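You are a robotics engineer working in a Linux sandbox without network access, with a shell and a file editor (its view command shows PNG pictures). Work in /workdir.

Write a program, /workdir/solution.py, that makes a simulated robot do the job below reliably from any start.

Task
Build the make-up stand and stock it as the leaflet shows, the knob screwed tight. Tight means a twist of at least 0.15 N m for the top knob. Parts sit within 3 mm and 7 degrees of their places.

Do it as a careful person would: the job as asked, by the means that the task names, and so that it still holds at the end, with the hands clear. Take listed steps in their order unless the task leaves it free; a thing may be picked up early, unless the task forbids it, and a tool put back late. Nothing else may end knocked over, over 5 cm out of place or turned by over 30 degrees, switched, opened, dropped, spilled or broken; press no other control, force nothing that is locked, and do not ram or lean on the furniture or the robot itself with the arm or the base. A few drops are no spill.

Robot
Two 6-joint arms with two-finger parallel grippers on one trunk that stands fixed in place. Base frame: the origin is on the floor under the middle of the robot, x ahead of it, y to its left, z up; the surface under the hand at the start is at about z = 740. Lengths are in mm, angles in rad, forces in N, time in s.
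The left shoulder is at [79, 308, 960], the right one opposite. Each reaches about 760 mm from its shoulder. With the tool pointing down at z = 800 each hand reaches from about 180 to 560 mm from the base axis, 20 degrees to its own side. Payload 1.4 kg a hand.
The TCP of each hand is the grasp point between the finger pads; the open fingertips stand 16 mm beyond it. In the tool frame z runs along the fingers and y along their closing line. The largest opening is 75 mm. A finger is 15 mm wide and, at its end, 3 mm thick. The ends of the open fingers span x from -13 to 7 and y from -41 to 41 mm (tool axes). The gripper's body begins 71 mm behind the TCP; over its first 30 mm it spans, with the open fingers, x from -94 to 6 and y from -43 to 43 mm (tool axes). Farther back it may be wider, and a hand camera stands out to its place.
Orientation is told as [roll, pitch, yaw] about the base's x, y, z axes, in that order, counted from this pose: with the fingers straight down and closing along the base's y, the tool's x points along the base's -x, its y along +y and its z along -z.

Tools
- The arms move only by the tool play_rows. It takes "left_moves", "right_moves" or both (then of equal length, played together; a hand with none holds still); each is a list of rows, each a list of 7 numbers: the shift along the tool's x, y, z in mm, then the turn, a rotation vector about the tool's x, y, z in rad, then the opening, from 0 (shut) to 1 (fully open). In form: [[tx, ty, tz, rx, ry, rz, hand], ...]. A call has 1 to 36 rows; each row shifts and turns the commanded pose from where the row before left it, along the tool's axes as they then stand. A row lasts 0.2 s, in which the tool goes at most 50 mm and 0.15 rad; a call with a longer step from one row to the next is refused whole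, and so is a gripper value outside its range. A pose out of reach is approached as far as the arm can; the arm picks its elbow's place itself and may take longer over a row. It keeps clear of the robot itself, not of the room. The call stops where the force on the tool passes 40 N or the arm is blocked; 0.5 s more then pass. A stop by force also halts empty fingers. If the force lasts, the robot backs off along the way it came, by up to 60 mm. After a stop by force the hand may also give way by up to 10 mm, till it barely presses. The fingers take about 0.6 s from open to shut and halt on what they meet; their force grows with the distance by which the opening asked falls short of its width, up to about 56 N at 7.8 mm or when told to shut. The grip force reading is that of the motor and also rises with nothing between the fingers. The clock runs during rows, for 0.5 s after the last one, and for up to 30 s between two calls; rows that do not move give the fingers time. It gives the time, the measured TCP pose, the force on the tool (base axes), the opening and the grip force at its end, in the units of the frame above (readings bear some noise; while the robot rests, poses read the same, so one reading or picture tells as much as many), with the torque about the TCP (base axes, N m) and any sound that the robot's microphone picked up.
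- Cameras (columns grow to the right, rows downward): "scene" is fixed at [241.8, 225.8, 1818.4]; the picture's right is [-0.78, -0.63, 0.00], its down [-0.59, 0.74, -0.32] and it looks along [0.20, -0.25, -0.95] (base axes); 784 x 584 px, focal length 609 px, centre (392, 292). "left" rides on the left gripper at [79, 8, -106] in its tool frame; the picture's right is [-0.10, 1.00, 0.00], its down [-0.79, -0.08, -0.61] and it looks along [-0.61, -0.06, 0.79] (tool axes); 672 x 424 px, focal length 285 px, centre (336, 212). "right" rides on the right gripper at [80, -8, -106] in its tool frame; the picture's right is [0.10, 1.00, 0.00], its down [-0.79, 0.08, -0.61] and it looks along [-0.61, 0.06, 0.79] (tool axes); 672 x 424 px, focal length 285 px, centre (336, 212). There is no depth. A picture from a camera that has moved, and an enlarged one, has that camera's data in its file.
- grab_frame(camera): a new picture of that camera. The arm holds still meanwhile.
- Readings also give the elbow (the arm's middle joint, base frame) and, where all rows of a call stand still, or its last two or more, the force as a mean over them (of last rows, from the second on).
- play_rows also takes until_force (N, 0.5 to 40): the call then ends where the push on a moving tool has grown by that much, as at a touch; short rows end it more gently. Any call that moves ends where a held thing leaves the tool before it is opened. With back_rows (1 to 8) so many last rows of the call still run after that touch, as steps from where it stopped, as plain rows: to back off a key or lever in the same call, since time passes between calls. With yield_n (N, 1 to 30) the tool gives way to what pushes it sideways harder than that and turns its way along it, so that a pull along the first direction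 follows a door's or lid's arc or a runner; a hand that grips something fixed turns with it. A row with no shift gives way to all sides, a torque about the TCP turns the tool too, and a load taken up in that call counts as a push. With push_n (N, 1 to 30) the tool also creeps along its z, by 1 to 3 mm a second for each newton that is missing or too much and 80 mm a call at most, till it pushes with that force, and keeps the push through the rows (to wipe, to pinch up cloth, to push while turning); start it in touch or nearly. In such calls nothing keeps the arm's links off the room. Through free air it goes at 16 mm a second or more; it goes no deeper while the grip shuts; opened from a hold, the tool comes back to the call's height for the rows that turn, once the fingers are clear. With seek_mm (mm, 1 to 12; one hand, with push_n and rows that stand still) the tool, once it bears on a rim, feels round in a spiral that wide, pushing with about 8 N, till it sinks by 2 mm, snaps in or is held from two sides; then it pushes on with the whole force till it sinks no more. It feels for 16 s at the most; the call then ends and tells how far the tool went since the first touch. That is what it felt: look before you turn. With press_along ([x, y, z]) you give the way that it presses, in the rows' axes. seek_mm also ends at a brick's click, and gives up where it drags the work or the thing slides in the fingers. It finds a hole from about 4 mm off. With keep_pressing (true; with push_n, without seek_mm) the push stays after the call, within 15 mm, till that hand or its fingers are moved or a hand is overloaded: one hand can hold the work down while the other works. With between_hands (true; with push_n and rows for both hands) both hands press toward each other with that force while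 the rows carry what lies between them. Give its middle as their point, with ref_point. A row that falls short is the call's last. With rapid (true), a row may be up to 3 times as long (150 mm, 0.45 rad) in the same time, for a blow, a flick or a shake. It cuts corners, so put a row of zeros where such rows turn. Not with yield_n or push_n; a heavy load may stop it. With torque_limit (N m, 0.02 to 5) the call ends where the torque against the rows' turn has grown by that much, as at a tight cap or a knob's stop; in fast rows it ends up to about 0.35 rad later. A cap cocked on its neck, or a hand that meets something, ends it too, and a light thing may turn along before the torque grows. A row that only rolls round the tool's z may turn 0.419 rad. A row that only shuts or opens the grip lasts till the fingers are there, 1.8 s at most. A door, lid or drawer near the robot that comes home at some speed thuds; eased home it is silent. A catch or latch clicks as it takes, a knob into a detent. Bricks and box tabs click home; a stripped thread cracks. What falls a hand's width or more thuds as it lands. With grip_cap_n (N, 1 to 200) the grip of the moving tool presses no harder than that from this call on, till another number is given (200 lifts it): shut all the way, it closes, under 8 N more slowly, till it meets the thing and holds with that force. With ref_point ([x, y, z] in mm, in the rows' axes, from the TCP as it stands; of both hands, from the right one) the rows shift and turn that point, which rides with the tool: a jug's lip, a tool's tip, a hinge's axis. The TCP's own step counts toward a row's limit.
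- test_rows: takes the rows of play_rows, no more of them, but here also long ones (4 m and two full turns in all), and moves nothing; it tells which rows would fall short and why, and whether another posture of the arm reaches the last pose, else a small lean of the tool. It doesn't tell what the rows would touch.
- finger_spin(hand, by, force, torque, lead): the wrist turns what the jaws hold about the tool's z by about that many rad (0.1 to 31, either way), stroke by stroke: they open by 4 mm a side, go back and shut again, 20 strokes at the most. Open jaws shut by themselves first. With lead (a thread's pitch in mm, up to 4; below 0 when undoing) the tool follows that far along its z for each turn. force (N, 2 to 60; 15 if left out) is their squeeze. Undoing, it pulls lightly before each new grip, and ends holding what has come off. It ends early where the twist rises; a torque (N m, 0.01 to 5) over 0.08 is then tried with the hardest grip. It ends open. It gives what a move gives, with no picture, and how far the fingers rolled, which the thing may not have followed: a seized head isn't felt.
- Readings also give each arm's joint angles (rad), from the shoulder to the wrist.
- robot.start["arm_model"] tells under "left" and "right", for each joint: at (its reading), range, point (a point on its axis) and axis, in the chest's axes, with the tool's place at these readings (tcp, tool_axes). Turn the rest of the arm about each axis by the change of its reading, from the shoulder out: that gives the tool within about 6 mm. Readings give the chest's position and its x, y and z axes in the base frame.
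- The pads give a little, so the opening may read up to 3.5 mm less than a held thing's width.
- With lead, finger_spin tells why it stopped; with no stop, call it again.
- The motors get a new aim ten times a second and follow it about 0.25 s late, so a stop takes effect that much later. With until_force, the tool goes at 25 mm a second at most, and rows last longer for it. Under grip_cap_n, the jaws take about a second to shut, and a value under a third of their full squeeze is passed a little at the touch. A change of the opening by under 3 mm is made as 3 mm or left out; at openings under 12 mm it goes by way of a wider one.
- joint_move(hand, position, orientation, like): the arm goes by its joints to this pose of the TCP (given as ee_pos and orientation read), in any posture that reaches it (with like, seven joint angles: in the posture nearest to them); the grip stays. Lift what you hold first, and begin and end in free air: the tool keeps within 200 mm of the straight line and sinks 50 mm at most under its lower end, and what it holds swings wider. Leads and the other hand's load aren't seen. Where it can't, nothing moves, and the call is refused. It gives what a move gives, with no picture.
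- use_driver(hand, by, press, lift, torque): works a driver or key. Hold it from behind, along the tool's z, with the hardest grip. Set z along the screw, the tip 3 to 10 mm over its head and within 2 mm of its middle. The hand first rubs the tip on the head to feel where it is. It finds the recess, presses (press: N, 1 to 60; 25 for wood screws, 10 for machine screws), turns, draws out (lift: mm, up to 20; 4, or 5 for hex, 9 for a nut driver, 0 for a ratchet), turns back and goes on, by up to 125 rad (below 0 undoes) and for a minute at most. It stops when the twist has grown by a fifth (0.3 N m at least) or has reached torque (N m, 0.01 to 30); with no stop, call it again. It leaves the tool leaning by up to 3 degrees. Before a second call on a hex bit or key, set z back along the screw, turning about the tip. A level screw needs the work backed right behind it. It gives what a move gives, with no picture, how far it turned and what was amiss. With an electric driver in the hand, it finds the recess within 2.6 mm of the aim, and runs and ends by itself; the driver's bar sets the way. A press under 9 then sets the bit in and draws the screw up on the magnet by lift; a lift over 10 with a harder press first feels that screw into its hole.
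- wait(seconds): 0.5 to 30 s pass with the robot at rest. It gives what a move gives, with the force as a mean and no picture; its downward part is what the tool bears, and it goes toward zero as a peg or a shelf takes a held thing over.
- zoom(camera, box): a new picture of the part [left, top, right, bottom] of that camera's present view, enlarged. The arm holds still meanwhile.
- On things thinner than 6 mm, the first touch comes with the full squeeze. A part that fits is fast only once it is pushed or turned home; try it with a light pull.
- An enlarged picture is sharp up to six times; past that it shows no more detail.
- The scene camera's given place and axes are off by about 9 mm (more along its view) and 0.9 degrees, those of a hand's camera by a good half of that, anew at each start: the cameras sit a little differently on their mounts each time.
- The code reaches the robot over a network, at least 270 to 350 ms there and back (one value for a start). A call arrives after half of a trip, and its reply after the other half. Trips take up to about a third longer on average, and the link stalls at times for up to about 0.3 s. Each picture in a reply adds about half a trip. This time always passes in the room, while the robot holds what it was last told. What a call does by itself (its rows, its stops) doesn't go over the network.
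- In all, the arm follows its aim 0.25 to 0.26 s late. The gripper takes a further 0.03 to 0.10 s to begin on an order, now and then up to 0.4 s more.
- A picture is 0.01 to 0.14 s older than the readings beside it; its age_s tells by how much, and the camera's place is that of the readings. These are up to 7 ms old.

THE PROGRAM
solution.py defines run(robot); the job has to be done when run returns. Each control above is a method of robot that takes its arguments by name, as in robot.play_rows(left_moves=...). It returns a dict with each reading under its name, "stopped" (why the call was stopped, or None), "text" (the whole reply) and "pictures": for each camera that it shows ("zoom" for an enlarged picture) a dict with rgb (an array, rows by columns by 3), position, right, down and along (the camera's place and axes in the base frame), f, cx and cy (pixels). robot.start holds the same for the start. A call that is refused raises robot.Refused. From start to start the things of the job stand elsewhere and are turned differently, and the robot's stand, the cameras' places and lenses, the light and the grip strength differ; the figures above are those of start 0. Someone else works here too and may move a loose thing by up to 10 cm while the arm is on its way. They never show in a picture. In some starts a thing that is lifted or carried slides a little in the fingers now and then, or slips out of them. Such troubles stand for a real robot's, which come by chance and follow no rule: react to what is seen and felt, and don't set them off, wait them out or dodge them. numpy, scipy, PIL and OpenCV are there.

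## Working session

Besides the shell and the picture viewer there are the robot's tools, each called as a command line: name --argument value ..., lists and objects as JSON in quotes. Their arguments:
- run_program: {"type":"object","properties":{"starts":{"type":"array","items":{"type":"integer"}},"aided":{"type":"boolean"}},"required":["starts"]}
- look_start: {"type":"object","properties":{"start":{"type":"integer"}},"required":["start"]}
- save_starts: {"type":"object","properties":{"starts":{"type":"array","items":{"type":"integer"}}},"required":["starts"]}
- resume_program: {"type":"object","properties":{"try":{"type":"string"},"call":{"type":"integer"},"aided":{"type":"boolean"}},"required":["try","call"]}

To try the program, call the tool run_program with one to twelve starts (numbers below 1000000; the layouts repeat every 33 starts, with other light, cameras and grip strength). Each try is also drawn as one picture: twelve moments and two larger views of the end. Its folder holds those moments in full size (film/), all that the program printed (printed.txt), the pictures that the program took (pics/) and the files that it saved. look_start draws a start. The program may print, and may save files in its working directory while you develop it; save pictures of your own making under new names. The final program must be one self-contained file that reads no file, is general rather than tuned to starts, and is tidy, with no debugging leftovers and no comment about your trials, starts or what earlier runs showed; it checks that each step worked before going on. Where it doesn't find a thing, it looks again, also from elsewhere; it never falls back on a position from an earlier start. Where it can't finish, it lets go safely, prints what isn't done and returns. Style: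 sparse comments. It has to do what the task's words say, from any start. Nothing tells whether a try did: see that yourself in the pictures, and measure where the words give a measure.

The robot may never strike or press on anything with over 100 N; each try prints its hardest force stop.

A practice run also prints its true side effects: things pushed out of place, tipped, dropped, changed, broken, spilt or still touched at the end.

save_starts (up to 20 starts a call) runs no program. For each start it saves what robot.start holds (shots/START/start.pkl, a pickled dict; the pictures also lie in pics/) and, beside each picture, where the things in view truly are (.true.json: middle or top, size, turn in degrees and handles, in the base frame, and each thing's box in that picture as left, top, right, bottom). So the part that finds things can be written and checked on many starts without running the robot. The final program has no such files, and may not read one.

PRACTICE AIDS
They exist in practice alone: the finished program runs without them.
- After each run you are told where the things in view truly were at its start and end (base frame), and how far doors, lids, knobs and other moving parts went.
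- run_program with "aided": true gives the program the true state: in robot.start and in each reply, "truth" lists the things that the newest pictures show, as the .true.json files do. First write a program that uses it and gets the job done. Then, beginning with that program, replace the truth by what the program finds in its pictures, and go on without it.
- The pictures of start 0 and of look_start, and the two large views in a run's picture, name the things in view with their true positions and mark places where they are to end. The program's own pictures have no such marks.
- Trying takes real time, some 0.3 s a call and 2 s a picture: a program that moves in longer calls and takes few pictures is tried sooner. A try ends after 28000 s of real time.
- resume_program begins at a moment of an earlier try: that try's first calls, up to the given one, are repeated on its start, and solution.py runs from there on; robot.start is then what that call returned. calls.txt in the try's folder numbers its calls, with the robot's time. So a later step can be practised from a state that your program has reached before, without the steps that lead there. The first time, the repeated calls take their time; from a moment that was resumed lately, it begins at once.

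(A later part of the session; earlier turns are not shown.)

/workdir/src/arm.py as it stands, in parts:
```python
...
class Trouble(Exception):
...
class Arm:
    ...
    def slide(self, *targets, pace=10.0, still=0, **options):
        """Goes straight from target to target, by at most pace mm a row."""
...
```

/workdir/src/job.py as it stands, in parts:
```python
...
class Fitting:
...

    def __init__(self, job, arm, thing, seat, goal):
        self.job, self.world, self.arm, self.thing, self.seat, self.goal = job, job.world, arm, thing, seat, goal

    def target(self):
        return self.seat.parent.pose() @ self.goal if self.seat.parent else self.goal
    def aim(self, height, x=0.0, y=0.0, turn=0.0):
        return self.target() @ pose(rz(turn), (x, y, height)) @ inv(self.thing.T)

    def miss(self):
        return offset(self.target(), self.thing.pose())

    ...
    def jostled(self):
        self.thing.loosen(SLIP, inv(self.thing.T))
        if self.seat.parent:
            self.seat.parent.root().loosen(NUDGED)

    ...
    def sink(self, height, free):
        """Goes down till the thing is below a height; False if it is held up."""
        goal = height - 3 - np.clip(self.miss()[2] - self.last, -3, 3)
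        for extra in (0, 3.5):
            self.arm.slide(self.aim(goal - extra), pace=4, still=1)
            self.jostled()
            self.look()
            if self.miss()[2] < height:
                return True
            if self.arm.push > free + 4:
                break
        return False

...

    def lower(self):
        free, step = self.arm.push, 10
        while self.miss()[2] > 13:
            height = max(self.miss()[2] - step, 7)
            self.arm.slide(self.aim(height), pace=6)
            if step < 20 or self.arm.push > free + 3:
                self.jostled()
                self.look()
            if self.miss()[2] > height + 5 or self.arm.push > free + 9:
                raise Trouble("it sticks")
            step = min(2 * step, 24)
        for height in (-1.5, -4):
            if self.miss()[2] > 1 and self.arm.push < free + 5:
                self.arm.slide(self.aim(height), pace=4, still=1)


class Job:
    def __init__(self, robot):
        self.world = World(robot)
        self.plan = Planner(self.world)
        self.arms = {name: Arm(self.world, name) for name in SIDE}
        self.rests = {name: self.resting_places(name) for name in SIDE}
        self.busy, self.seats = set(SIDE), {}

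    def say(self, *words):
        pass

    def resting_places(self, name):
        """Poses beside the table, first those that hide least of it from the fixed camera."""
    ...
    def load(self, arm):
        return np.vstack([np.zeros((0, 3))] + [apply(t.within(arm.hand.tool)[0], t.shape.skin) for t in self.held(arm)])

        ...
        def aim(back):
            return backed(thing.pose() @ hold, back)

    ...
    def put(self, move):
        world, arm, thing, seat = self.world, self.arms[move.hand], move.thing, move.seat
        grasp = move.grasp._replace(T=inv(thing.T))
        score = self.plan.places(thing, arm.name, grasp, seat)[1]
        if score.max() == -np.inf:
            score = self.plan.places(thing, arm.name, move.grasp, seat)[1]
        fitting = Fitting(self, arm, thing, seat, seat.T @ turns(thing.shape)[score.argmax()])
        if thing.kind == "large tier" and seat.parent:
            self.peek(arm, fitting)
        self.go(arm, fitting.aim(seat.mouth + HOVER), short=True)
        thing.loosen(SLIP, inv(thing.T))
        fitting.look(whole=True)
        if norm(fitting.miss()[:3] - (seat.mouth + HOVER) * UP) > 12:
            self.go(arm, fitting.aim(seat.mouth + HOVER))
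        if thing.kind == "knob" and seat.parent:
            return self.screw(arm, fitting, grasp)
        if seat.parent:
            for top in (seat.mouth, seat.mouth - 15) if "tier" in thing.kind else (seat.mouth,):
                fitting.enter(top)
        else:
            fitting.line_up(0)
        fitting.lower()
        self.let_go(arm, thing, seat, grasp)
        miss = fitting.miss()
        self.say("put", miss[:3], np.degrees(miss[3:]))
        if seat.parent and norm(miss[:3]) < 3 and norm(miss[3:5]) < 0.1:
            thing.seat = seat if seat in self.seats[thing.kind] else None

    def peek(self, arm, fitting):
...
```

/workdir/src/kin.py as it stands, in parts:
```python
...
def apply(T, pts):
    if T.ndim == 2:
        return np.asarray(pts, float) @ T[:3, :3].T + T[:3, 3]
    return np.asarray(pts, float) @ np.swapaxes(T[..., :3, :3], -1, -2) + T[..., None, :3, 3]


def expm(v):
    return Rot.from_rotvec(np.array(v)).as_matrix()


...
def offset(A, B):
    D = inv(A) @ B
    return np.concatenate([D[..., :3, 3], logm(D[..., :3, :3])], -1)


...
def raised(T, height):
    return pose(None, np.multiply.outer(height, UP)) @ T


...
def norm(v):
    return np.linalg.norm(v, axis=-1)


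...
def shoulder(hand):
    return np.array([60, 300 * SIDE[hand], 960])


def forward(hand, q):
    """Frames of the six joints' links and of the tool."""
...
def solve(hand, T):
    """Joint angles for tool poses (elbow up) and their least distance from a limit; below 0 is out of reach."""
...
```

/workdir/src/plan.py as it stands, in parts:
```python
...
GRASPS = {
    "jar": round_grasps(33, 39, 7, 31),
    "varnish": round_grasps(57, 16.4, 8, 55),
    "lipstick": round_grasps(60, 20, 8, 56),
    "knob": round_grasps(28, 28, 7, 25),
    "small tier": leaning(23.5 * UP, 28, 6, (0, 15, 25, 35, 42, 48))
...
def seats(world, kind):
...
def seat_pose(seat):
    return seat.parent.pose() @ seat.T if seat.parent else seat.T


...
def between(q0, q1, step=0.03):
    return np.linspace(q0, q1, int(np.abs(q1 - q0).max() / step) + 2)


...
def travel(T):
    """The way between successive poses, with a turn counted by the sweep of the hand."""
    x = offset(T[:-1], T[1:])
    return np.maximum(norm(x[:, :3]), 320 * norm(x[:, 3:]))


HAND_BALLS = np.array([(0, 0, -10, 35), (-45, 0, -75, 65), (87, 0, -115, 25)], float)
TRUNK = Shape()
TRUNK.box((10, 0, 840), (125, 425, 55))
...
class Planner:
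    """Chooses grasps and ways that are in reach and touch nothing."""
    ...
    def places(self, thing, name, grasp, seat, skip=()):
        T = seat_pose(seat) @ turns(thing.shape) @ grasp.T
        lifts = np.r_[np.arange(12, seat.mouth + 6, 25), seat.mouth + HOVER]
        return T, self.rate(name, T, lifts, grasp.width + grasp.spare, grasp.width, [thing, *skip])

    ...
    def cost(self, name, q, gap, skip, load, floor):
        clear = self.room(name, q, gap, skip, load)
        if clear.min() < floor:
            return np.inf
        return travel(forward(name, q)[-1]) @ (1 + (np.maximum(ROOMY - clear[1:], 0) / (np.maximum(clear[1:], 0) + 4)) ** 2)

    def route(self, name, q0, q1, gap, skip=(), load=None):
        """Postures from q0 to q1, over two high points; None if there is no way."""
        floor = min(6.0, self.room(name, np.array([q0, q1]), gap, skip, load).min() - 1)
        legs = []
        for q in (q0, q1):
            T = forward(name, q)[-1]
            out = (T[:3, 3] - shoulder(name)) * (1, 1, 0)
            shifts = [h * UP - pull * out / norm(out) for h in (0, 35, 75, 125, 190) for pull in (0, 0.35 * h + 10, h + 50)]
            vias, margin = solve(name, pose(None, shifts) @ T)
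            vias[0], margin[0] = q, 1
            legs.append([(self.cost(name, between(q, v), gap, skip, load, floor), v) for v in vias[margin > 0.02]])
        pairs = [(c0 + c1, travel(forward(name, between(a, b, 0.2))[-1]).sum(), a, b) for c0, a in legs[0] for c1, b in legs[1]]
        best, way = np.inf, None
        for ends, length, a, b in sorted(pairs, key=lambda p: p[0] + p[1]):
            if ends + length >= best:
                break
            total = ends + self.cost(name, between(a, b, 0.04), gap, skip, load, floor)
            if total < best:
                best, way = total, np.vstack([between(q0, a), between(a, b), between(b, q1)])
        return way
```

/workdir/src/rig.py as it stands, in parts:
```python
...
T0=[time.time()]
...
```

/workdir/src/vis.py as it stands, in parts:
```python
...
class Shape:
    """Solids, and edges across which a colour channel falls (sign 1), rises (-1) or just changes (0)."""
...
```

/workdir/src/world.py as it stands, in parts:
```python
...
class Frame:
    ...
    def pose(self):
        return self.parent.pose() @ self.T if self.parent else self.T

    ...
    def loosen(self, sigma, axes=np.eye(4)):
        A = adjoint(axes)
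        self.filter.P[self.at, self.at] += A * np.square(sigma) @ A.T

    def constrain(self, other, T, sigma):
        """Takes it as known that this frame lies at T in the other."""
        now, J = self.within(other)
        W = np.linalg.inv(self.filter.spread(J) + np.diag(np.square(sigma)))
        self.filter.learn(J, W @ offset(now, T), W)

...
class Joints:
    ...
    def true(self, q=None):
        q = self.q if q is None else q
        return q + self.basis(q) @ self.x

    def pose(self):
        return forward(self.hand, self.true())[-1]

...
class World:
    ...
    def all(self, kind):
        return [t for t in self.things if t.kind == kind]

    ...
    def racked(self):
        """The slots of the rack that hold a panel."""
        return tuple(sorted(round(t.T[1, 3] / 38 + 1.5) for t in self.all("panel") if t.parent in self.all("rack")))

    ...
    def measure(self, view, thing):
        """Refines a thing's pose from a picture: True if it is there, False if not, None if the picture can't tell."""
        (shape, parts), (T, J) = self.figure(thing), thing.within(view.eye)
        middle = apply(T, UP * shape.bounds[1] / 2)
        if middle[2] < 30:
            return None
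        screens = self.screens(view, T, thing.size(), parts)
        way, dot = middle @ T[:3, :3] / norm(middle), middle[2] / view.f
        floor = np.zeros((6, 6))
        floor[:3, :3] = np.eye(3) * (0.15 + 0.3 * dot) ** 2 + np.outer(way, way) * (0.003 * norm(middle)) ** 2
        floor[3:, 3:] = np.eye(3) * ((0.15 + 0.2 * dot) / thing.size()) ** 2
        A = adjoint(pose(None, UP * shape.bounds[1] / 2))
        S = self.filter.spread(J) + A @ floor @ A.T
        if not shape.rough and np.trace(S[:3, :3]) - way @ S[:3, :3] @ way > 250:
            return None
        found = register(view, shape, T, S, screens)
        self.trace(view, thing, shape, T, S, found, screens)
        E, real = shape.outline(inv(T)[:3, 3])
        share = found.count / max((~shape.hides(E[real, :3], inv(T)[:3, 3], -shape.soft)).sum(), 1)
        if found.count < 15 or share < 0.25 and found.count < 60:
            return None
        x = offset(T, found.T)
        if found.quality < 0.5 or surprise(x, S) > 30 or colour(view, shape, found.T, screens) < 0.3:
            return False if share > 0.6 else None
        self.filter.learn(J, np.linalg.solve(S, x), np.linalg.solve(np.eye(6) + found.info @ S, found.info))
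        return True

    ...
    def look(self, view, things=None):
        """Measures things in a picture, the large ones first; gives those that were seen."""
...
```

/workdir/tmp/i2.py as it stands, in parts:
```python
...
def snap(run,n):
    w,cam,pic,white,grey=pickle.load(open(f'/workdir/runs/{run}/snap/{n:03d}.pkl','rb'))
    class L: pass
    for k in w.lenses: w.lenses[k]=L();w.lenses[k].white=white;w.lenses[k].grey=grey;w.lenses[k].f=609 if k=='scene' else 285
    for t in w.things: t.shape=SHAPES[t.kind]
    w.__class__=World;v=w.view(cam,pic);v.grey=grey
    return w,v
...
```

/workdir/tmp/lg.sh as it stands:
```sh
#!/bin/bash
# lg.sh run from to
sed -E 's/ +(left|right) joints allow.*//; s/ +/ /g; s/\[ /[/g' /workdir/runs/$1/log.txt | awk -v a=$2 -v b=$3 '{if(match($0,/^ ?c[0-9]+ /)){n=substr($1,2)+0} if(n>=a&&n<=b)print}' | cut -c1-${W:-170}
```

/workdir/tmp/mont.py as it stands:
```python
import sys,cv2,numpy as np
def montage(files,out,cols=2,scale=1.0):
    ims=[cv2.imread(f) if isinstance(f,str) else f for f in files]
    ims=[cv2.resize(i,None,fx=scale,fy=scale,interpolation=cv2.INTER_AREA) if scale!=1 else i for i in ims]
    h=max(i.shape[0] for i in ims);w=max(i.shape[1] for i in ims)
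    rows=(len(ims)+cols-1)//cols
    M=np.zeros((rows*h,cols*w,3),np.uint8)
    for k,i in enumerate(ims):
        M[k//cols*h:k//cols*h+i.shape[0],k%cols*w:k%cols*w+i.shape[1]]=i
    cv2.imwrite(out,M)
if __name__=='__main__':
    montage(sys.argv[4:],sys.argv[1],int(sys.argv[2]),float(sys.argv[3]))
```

```bash
cd /workdir; W=130 tmp/lg.sh 014_start6 27 50 | head -42; echo; W=130 tmp/lg.sh 014_start8 20 140 | grep -E '##'| cut -c4-; W=150 tmp/lg.sh 014_start8 124 140 | head -14
```

```text
 c27 t76 play l n7 [439.7 225. 785.6] F [-0.1 -0.7 -5.5] gap 3.6 60.7 
 p14 left f410 lar*:0.94/461/s3/d3.1
 c29 t79 play l n7 [403.1 130.1 921.3] F [0.1 -0.3 -4.3] gap 3.6 60.1 
 p15 left f285 lar*:0.91/459/s0/d0.1 sma:0.98/513/s2/d2.0 bas:0.89/151/s0/d0.4 jar:0.74/89/s0/d0.4 var:0.90/86/s0/d0.1 lip:0.88/96
## c30 t79 look True True [-9.7 113.1 142.1] [-0.5 0.8 -0.2]
 c31 t82 play l n6 [396.4 14.4 911. ] F [-7.4 5.7 -2.6] gap 3.6 59.6 
 p16 left f285 lar*:0.91/459/s0/d0.1 sma:1.00/398/s1/d1.5 var:0.87/79/s1/d0.3 var:0.76/72/s1/d0.4 lip:0.88/96/s1/d1.0 lip:0.88/96/
## c32 t82 look True False [-5.9 -2.1 130.9] [-0.3 1. -0.6]
 c33 t84 play l n6 [405.2 13.9 904.3] F [-0.1 -1.2 1.4] gap 3.6 60.0 
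 c34 t86 play l n6 [402.7 15.7 899.4] F [1.2 -2.1 -0.6] gap 3.6 59.6 
 p17 left f436 lar*:0.94/461/s0/d0.2
## c35 t86 look True False [-0.5 0.8 120.6] [0.2 0.2 0.1]
 c36 t89 play l n7 [402.9 15.7 900.5] F [2.8 -1.9 -0.3] gap 3.6 59.9 
 p18 left f436 lar*:0.92/461/s0/d0.1 bas:0.87/15/s1/d1.1
## c37 t89 look True False [-0.2 0.6 121.7] [0.1 0.2 0.1]
 c38 t92 play l n4 [403.3 15.5 891.1] F [-0.8 0.8 0.4] gap 3.6 59.9 
 p19 left f436 lar*:0.92/461/s0/d0.1 bas:0.87/15/s0/d0.9
## c39 t92 look True False [-0.1 0.5 112.3] [0. 0. 0.1]
 c40 t94 play l n5 [403.4 15.1 886.7] F [-0.7 -0.2 0.8] gap 3.6 60.1 
 p20 left f436 lar*:0.93/461/s0/d0.1
## c41 t94 look True False [0. -0.1 107.3] [-0.1 -0.1 0. ]
 c42 t96 play l n5 [402.4 15.3 873.9] F [-0.7 -0.7 1. ] gap 3.6 60.1 
 p21 left f436 lar*:0.93/457/s0/d0.0 bas:0.86/28/s0/d0.2
## c43 t96 look True False [-0.6 0.4 95.2] [0.1 -0.1 0. ]
 c44 t98 play l n2 [402.5 15.3 863.1] F [-0.2 1. 1.2] gap 3.6 60.2 
 p22 left f436 lar*:0.92/446/s0/d0.0 bas:0.84/37/s0/d0.4
## c45 t98 look True False [-0.5 0.2 84.6] [0.1 -0.2 0. ]
 c46 t100 play l n4 [407.3 14. 850.4] F [-2.3 -0.9 13.4] gap 3.9 59.7 
 p23 left f436 lar*:0.43/421/s30/d5.1 bas:0.85/41/s2/d1.7 lar*:0.91/426/s4/d7.4
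## c47 t100 look True False [-0.4 1.8 78. ] [3.8 -2.3 4. ]
Traceback (most recent call last):
 File "/workdir/src/rig.py", line 72, in start
 try: body(j)
 ~~~~^^^
 File "solution.py", line 5, in body
 for k in ORDER[:5]: j.fill(k)
 ~~~~~~^^^
 File "/workdir/src/job.py", line 321, in fill
 (self.shift_stand if move.thing.kind == "base" else self.put)(move)
 ~~~~~~~~~~~~~~~~~~~~~~~~~~~~~~~~~~~~~~~~~~~~~~~~~~~~~~~~~~~~~^^^^^^
 File "/workdir/src/job.py", line 253, in put
 fitting.lower()

c22 t70 seen True [1. -0.1 -0.3]
c25 t75 at grasp [1.6 -0.8 0.6] [0.3 0.1 0.4]
c26 t76 gap 2.9 of 4
c30 t83 look True True [-55. -98.9 148. ] [1.1 0.5 -0.4]
c32 t86 look True False [0.3 4.3 134.5] [1.2 -0.2 0.8]
c34 t89 look True False [-0.1 -0. 117.2] [0.1 0.3 -0.2]
c36 t92 look True False [-0.5 0.1 123.9] [0.1 0.3 -0.2]
c38 t94 look True False [0.2 -0.1 113.3] [0. -0. -0.2]
c40 t96 look True False [-0.1 -0.4 109.5] [0. -0. -0.2]
c42 t99 look True False [-0.8 0.8 106.5] [0.1 0.2 -0.1]
c44 t102 look True False [0.1 0.5 107.8] [-0.1 -0. -0.1]
c46 t105 look True True [0.2 0.4 96.2] [-0.1 -0.2 -0.1]
c48 t107 look True True [-0.5 0.7 86.7] [-0.1 -0. -0.1]
c56 t119 put [-0.7 1.3 0.2] [-0. 0. -0.2]
c56 t119 MOVE panel [438.3 449.9] left lean 15 score 34 to [433.2 103.3 758.2]
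c58 t125 seen True [0.1 -0.5 -0.1]
c61 t130 at grasp [-0.8 0.4 -0.4] [-0.2 -0.2 0.2]
c62 t131 gap 4.2 of 5
c66 t138 look True True [5. 13.4 53. ] [0.3 0.1 -0.7]
c70 t145 look True True [0.7 1.3 21.5] [-0.1 0.1 0.2]
c72 t148 look True True [0.8 0.7 22.5] [0.1 -0.2 0. ]
c74 t151 look True True [0.7 0.5 21.4] [0. -0.2 -0. ]
c76 t153 look True True [1. 0.5 6.3] [0.2 -0.3 -0. ]
c80 t159 put [0.4 0. -0.4] [0.1 -0.4 0.3]
c80 t159 MOVE panel [470.3 469.2] left lean 15 score 34 to [381.3 58. 757.9]
c82 t164 seen True [0. -0.3 -0. ]
c85 t169 at grasp [-1.2 0.5 -0.1] [-0.1 0. 0.7]
c86 t171 gap 4.2 of 5
c90 t179 look True True [14. -7.3 40.3] [0. -0.1 -0.8]
c93 t183 look True True [-0.1 -0.5 24.5] [0. -0.4 -0.1]
c95 t186 look True True [-0.4 0.1 8.7] [0.2 -0.5 -0. ]
c99 t192 put [0.9 0.5 0.8] [0.4 -0.5 -0. ]
c99 t192 MOVE panel [502.7 488.7] left lean 15 score 35 to [477.3 50.1 757.7]
c101 t197 seen True [0. -0.1 -0. ]
c104 t203 at grasp [-0.4 0.8 -1.2] [0. -0.1 0.9]
c105 t204 gap 4.2 of 5
c109 t211 look True True [-0. -14. 29.5] [-0.4 -1.7 -2.5]
c113 t218 look False True [-0.9 -0.2 23.7] [-0. 0.3 0.3]
c115 t221 look False True [-0.3 -0.4 23.4] [-0.1 0.2 0.3]
c117 t224 look False True [-1.4 0.3 9.4] [0.1 0.4 0.2]
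c122 t231 put [-2.7 -0.1 -0.5] [-0.2 0.5 0.1]
c122 t231 MOVE panel [404.6 430.1] left lean 15 score 35 to [425.6 5.1 757.9]
c124 t236 seen True [-0.2 -0.2 0.1]
c127 t241 at grasp [-0.3 -0.7 0.8] [0.3 0. 0.5]
c128 t242 gap 4.2 of 5
 c125 t238 play l n4 [417. 436.6 846.1] F [-1.2 0.2 2.4] gap 19.0 0.1 
 p51 left f471 pan:0.89/64/s5/d1.5
 c127 t241 play l n6 [418.2 427.7 811.9] F [-4.5 -1.1 1.2] gap 19.0 0.1 
## c127 t241 at grasp [-0.3 -0.7 0.8] [0.3 0. 0.5]
 c128 t242 play l n1 [418.5 427.8 811.9] F [0.8 1.1 2.2] gap 4.2 49.8 
## c128 t242 gap 4.2 of 5
 c129 t244 play l n6 [414.4 425.2 835.7] F [-0.5 1.6 -3.8] gap 4.2 49.9 
 p52 left f392 pan*:1.00/33/s0/d0.0
Traceback (most recent call last):
 File "/workdir/src/rig.py", line 72, in start
 try: body(j)
 ~~~~^^^
 File "solution.py", line 5, in body
 for k in ORDER[:5]: j.fill(k)
```

```bash
cd /workdir/runs/014_start6; rm -f ../../tmp/a.png; ls pics | tail -4; python ../../tmp/mont.py ../../tmp/a.png 2 1 ov/022.jpg ov/023.jpg; cd ../../tmp; cat > i3.py <<'E'
from i2 import *
for n in(21,22,23):
    w,v=snap('014_start6',n);t=w.one('large tier');b=w.one('base');T0=t.T.copy();B0=b.pose()
    t.loosen((3,1,3,.05,.15,.05),inv(t.T));b.loosen((3,3,1,.03,.03,.05));w.measure(v,t);print(w.measure(v,b))
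    x=offset(inv(T0),inv(t.T));print(n,'tool in tier moved',x[:3],np.degrees(x[3:]),'base',offset(B0,b.pose())[:3],np.degrees(offset(B0,b.pose())[3:]))
E
python i3.py
```

```text
055_zoom.json
055_zoom.png
057_zoom.json
057_zoom.png
None
21 tool in tier moved [-0. -0. -0.] [ 0.  0. -0.] base [-0. -0.  0.] [-0.  0. -0.]
None
22 tool in tier moved [ 0. -0. -0.] [ 0.  0. -0.] base [-0. -0.  0.] [-0.  0. -0.]
None
23 tool in tier moved [0.1 0.7 0. ] [ 4.5 -0.8  1.6] base [ 0.  0. -0.] [ 0. -0.  0.]
```

View /workdir/tmp/a.png

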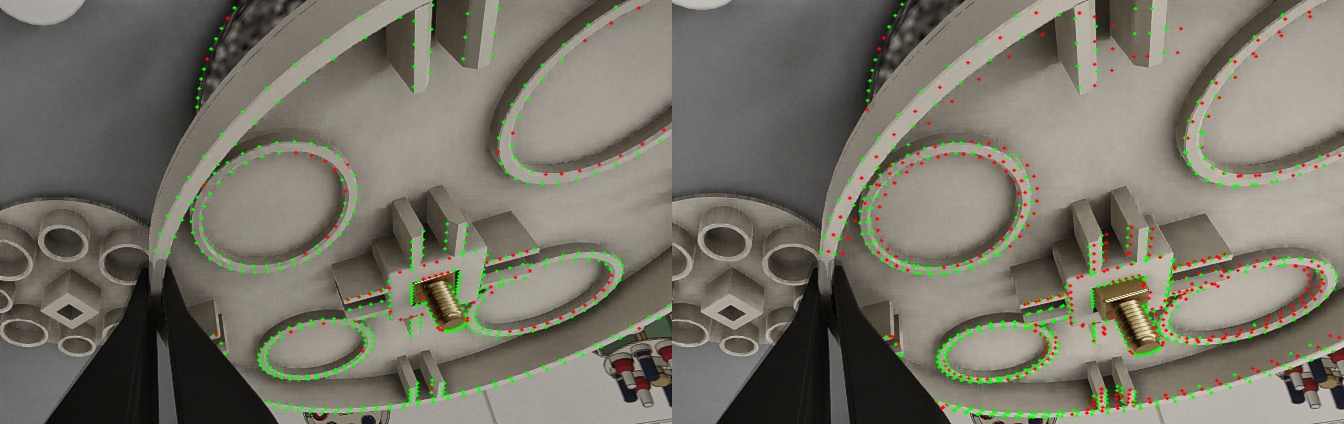

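```bash
cd /workdir/src
python - <<'E'
s=open('job.py').read()
a=s.index('    def lower(self)');b=s.index('class Job')
s=s[:a]+'''    def lower(self):
        """A tier held by its rim jams when it tips toward the hand, so it is tipped slightly away."""
        free, step, jams = self.arm.push, 10, 0
        reach = inv(self.thing.T)[:3, 3] * (1, 1, 0)
        self.tip = expm(np.cross(reach, UP) / 86 * 0.8 * DEG) if norm(reach) > 60 else np.eye(3)
        while self.miss()[2] > 13:
            height = max(self.miss()[2] - step, 7)
            self.arm.slide(self.aim(height), pace=3)
            step = 16
            if self.miss()[2] > 50 or self.arm.push > free + 3:
                self.jostled()
                self.look()
            if self.miss()[2] > height + 6 or self.arm.push > free + 6:
                step, jams = 8, jams + 1
                self.job.say("jam")
                if jams > 5:
                    raise Trouble("it sticks")
                for _ in range(2):
                    self.arm.slide(self.aim(self.miss()[2] + 3), pace=3, still=1)
                    self.jostled()
                    self.look()
        self.tip = np.eye(3)
        for height in (-1.5, -4):
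            if self.miss()[2] > 1 and self.arm.push < free + 5:
                self.arm.slide(self.aim(height), pace=3, still=1)


'''+s[b:]
s=s.replace('''thing, seat, goal

''','''thing, seat, goal
        self.tip, self.last = np.eye(3), 0.0

''',1)
s=s.replace("pose(rz(turn), (x, y, height))","pose(rz(turn) @ self.tip, (x, y, height))")
s=s.replace('''        if seat.parent and norm(miss[:3]) < 3 and norm(miss[3:5]) < 0.1:
            thing.seat = seat if seat in self.seats[thing.kind] else None
''','''        if seat.parent and norm(miss[:2]) < 4 and abs(miss[2]) < 2.5 and norm(miss[3:5]) < 0.1:
            thing.constrain(seat.parent, fitting.goal, (0.5, 0.5, 0.4, 0.01, 0.01, 0.03))
            thing.seat = seat if seat in self.seats[thing.kind] else None
''')
s=s.replace("arm.slide(self.aim(goal - extra), pace=4, still=1)","arm.slide(self.aim(goal - extra), pace=3, still=1)")
open('job.py','w').write(s)

s=open('plan.py').read()
a=s.index('    def route(')
s=s[:a]+'''    def route(self, name, q0, q1, gap, skip=(), load=None):
        """Postures from q0 to q1: straight to a high point, by the joints to another, and straight down; or None."""
        ends = self.room(name, np.array([q0, q1]), gap, skip, load)
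        legs = []
        for q, room in zip((q0, q1), ends):
            T = forward(name, q)[-1]
            out = (T[:3, 3] - shoulder(name)) * (1, 1, 0)
            legs.append([(0.0, q[None])])
            for height in (0, 35, 75, 125, 190):
                for pull in (0, 0.35 * height + 10, height + 50)[height == 0:]:
                    shift = height * UP - pull * out / norm(out)
                    leg, margin = solve(name, pose(None, np.linspace(0 * shift, shift, int(norm(shift) / 12) + 2)) @ T)
                    if margin[1:].min() > min(0.02, margin[0]):
                        legs[-1].append((self.cost(name, leg, gap, skip, load, min(4.0, room - 1)), leg))
        pairs = [(c0 + c1, travel(forward(name, between(a[-1], b[-1], 0.2))[-1]).sum(), a, b)
                 for c0, a in legs[0] for c1, b in legs[1] if c0 + c1 < np.inf]
        best, way = np.inf, None
        for both, length, a, b in sorted(pairs, key=lambda p: p[0] + p[1]):
            if both + length >= best:
                break
            total = both + self.cost(name, between(a[-1], b[-1], 0.04), gap, skip, load, min(6.0, ends.min() - 1))
            if total < best:
                best, way = total, np.vstack([a[:-1], between(a[-1], b[-1]), b[-2::-1][:len(b) - 1]])
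        return way
'''
open('plan.py','w').write(s)
s=open('world.py').read()
s=s.replace('''        if found.count < 15 or share < 0.25 and found.count < 60:
            return None
        x = offset(T, found.T)
''','''        x = offset(T, found.T)
        if found.count < 15 or share < 0.25 and found.count < 60 and (found.count < 25 or found.quality < 0.8 or norm(x[:3]) > 2):
            return None
''')
open('world.py','w').write(s)
E
cd ../tmp; cat > i4.py <<'E'
from i2 import *
j,st=pickle.load(open('/workdir/runs/014_start8/ck/122.pkl','rb'))
w,v=snap('014_start8',52);p=Planner(w);th=[t for t in w.all('panel') if not isinstance(t.parent,Thing)][0]
seat=[s for s in seats(w,'panel') if norm(seat_pose(s)[:2,3]-(425,5))<10][0]
g=GRASPS['panel'][1]._replace(T=inv(th.T));T,sc=p.places(th,'left',g,seat);G=raised(T[sc.argmax()],31.5)
t=time.time();load=apply(th.T,th.shape.skin);way=p.route('left',w.hands['left'].joints.true(),solve('left',G)[0],4,[th],load);print(time.time()-t,len(way))
print(np.c_[forward('left',way)[-1][:,:3,3],p.room('left',way,4,[th],load)][::3].round().tolist())
E
OMP_NUM_THREADS=1 python i4.py
```

```text
Traceback (most recent call last):
  File "/workdir/tmp/i4.py", line 6, in <module>
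    t=time.time();load=apply(th.T,th.shape.skin);way=p.route('left',w.hands['left'].joints.true(),solve('left',G)[0],4,[th],load);print(time.time()-t,len(way))
                                                                                                                                                      ~~~^^^^^
TypeError: object of type 'NoneType' has no len()
```

```bash
cd /workdir/tmp; cat >> i4.py <<'E'
E
sed -i '6,7d' i4.py; cat >> i4.py <<'E'
load=apply(th.T,th.shape.skin);q0=w.hands['left'].joints.true()
print(sc,np.degrees(q0),np.degrees(solve('left',G)[0]),solve('left',G)[1])
for h in(0,20,50,100,150): 
    a,b=raised(forward('left',q0)[-1],h),raised(G,h);print(h,[(solve('left',x)[1].round(2),p.room('left',solve('left',x)[0][None],4,[th],load),p.room('left',solve('left',x)[0][None],4,[th])) for x in(a,b)])
print(w.racked(),[(t.kind,t.pose()[:3,3]) for t in w.things if t.kind in('panel','rack')],th.pose()[:3,3])
E
OMP_NUM_THREADS=1 python i4.py
```

```text
[-inf 18.1] [-20.2  26.8 104.   48.1  75.2 -80.2] [ 38.8  46.3  67.8  57.1  77.6 -54.1] 0.46764943881312465
0 [(np.float64(0.59), array([10.4]), array([40.])), (np.float64(0.47), array([7.6]), array([30.2]))]
20 [(np.float64(0.55), array([30.4]), array([40.])), (np.float64(0.4), array([7.7]), array([36.1]))]
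50 [(np.float64(0.44), array([40.]), array([40.])), (np.float64(0.29), array([7.7]), array([40.]))]
100 [(np.float64(0.26), array([40.]), array([40.])), (np.float64(0.06), array([19.9]), array([40.]))]
150 [(np.float64(0.06), array([40.]), array([40.])), (np.float64(-0.29), array([40.]), array([40.]))]
() [('rack', array([453.7, 459.1, 740. ])), ('panel', array([480.5,  50.2, 757.3])), ('panel', array([381.3,  56.2, 758. ])), ('panel', array([433.1, 103.1, 758. ])), ('panel', array([397.1, 425.9, 772.4]))] [397.1 425.9 772.4]
```

```bash
cd /workdir/src; python - <<'E'
s=open('plan.py').read()
a=s.index('    def route(');b=s.index('        pairs = [(c0 + c1')
s=s[:a]+'''    def route(self, name, q0, q1, gap, skip=(), load=None):
        """Postures from q0 to q1: straight to a high point, by the joints to another, and straight down; or None."""
        for corners in DETOURS:
            way = self.route_over(name, q0, q1, gap, skip, load, corners)
            if way is not None:
                return way

    def route_over(self, name, q0, q1, gap, skip, load, corners):
        ends = self.room(name, np.array([q0, q1]), gap, skip, load)
        legs = []
        for q, room in zip((q0, q1), ends):
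            T = forward(name, q)[-1]
            legs.append([(0.0, q[None])])
            for rise, shift in corners:
                bends = [np.zeros(3), rise * UP, rz(-SIDE[name] * q[0]) @ shift]
                line = np.vstack([bends[0]] + [np.linspace(a, b, int(np.ceil(norm(b - a) / 12)) + 1)[1:] for a, b in zip(bends, bends[1:])])
                leg, margin = solve(name, pose(None, line) @ T)
                if margin[1:].min() > min(0.02, margin[0]):
                    legs[-1].append((self.cost(name, leg, gap, skip, load, min(4.0, room - 1)), leg))
'''+s[b:]
s=s.replace('''TRUNK = Shape()''','''# Ways out of a place: straight up by so much, then to a point (outward, sideways, up).
DETOURS = [[(0, (-pull, 0, h)) for h in (20, 50, 100, 150, 200) for pull in (0, 0.35 * h + 10, h + 50)] + [(100, (-70, 0, 130))],
           [(rise, (out, side, rise + h)) for rise in (0, 30, 60, 90, 110) for out in (20, -40, -120) for side in (-80, 0, 80)
            for h in (10, 70)]]
TRUNK = Shape()''',1)
open('plan.py','w').write(s)
E
cd ../tmp; sed -i '6,$d' i4.py; cat >> i4.py <<'E'
t=time.time();load=apply(th.T,th.shape.skin);way=p.route('left',w.hands['left'].joints.true(),solve('left',G)[0],4,[th],load);print(time.time()-t,len(way))
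print(np.c_[forward('left',way)[-1][:,:3,3],p.room('left',way,4,[th],load)][::4].round().tolist())
t=time.time();way=p.route_over('left',w.hands['left'].joints.true(),solve('left',G)[0],4,[th],load,DETOURS[1]);print(time.time()-t,len(way))
E
OMP_NUM_THREADS=1 python i4.py
```

```text
0.6030490398406982 54
[[399.0, 424.0, 835.0, 10.0], [409.0, 405.0, 862.0, 37.0], [426.0, 365.0, 876.0, 40.0], [438.0, 323.0, 890.0, 40.0], [444.0, 278.0, 904.0, 40.0], [443.0, 232.0, 919.0, 40.0], [436.0, 186.0, 934.0, 40.0], [423.0, 141.0, 948.0, 40.0], [404.0, 98.0, 963.0, 36.0], [379.0, 58.0, 978.0, 40.0], [395.0, 30.0, 969.0, 40.0], [426.0, 5.0, 952.0, 20.0], [426.0, 5.0, 907.0, 8.0], [426.0, 5.0, 863.0, 8.0]]
2.674039363861084 56
```

```bash
cd /workdir; wc -l src/*.py; cat solution.py
```

```text
   88 src/arm.py
   36 src/dev.py
   13 src/draw.py
  337 src/job.py
  145 src/kin.py
  340 src/plan.py
   76 src/rig.py
  194 src/shapes.py
  401 src/vis.py
  363 src/world.py
   35 src/x1.py
 2028 total
import sys;sys.path.insert(0,'/workdir/src')
from rig import *
def body(j):
    j.survey()
    for k in ORDER[:5]: j.fill(k)
def run(robot): start(robot,body)
```

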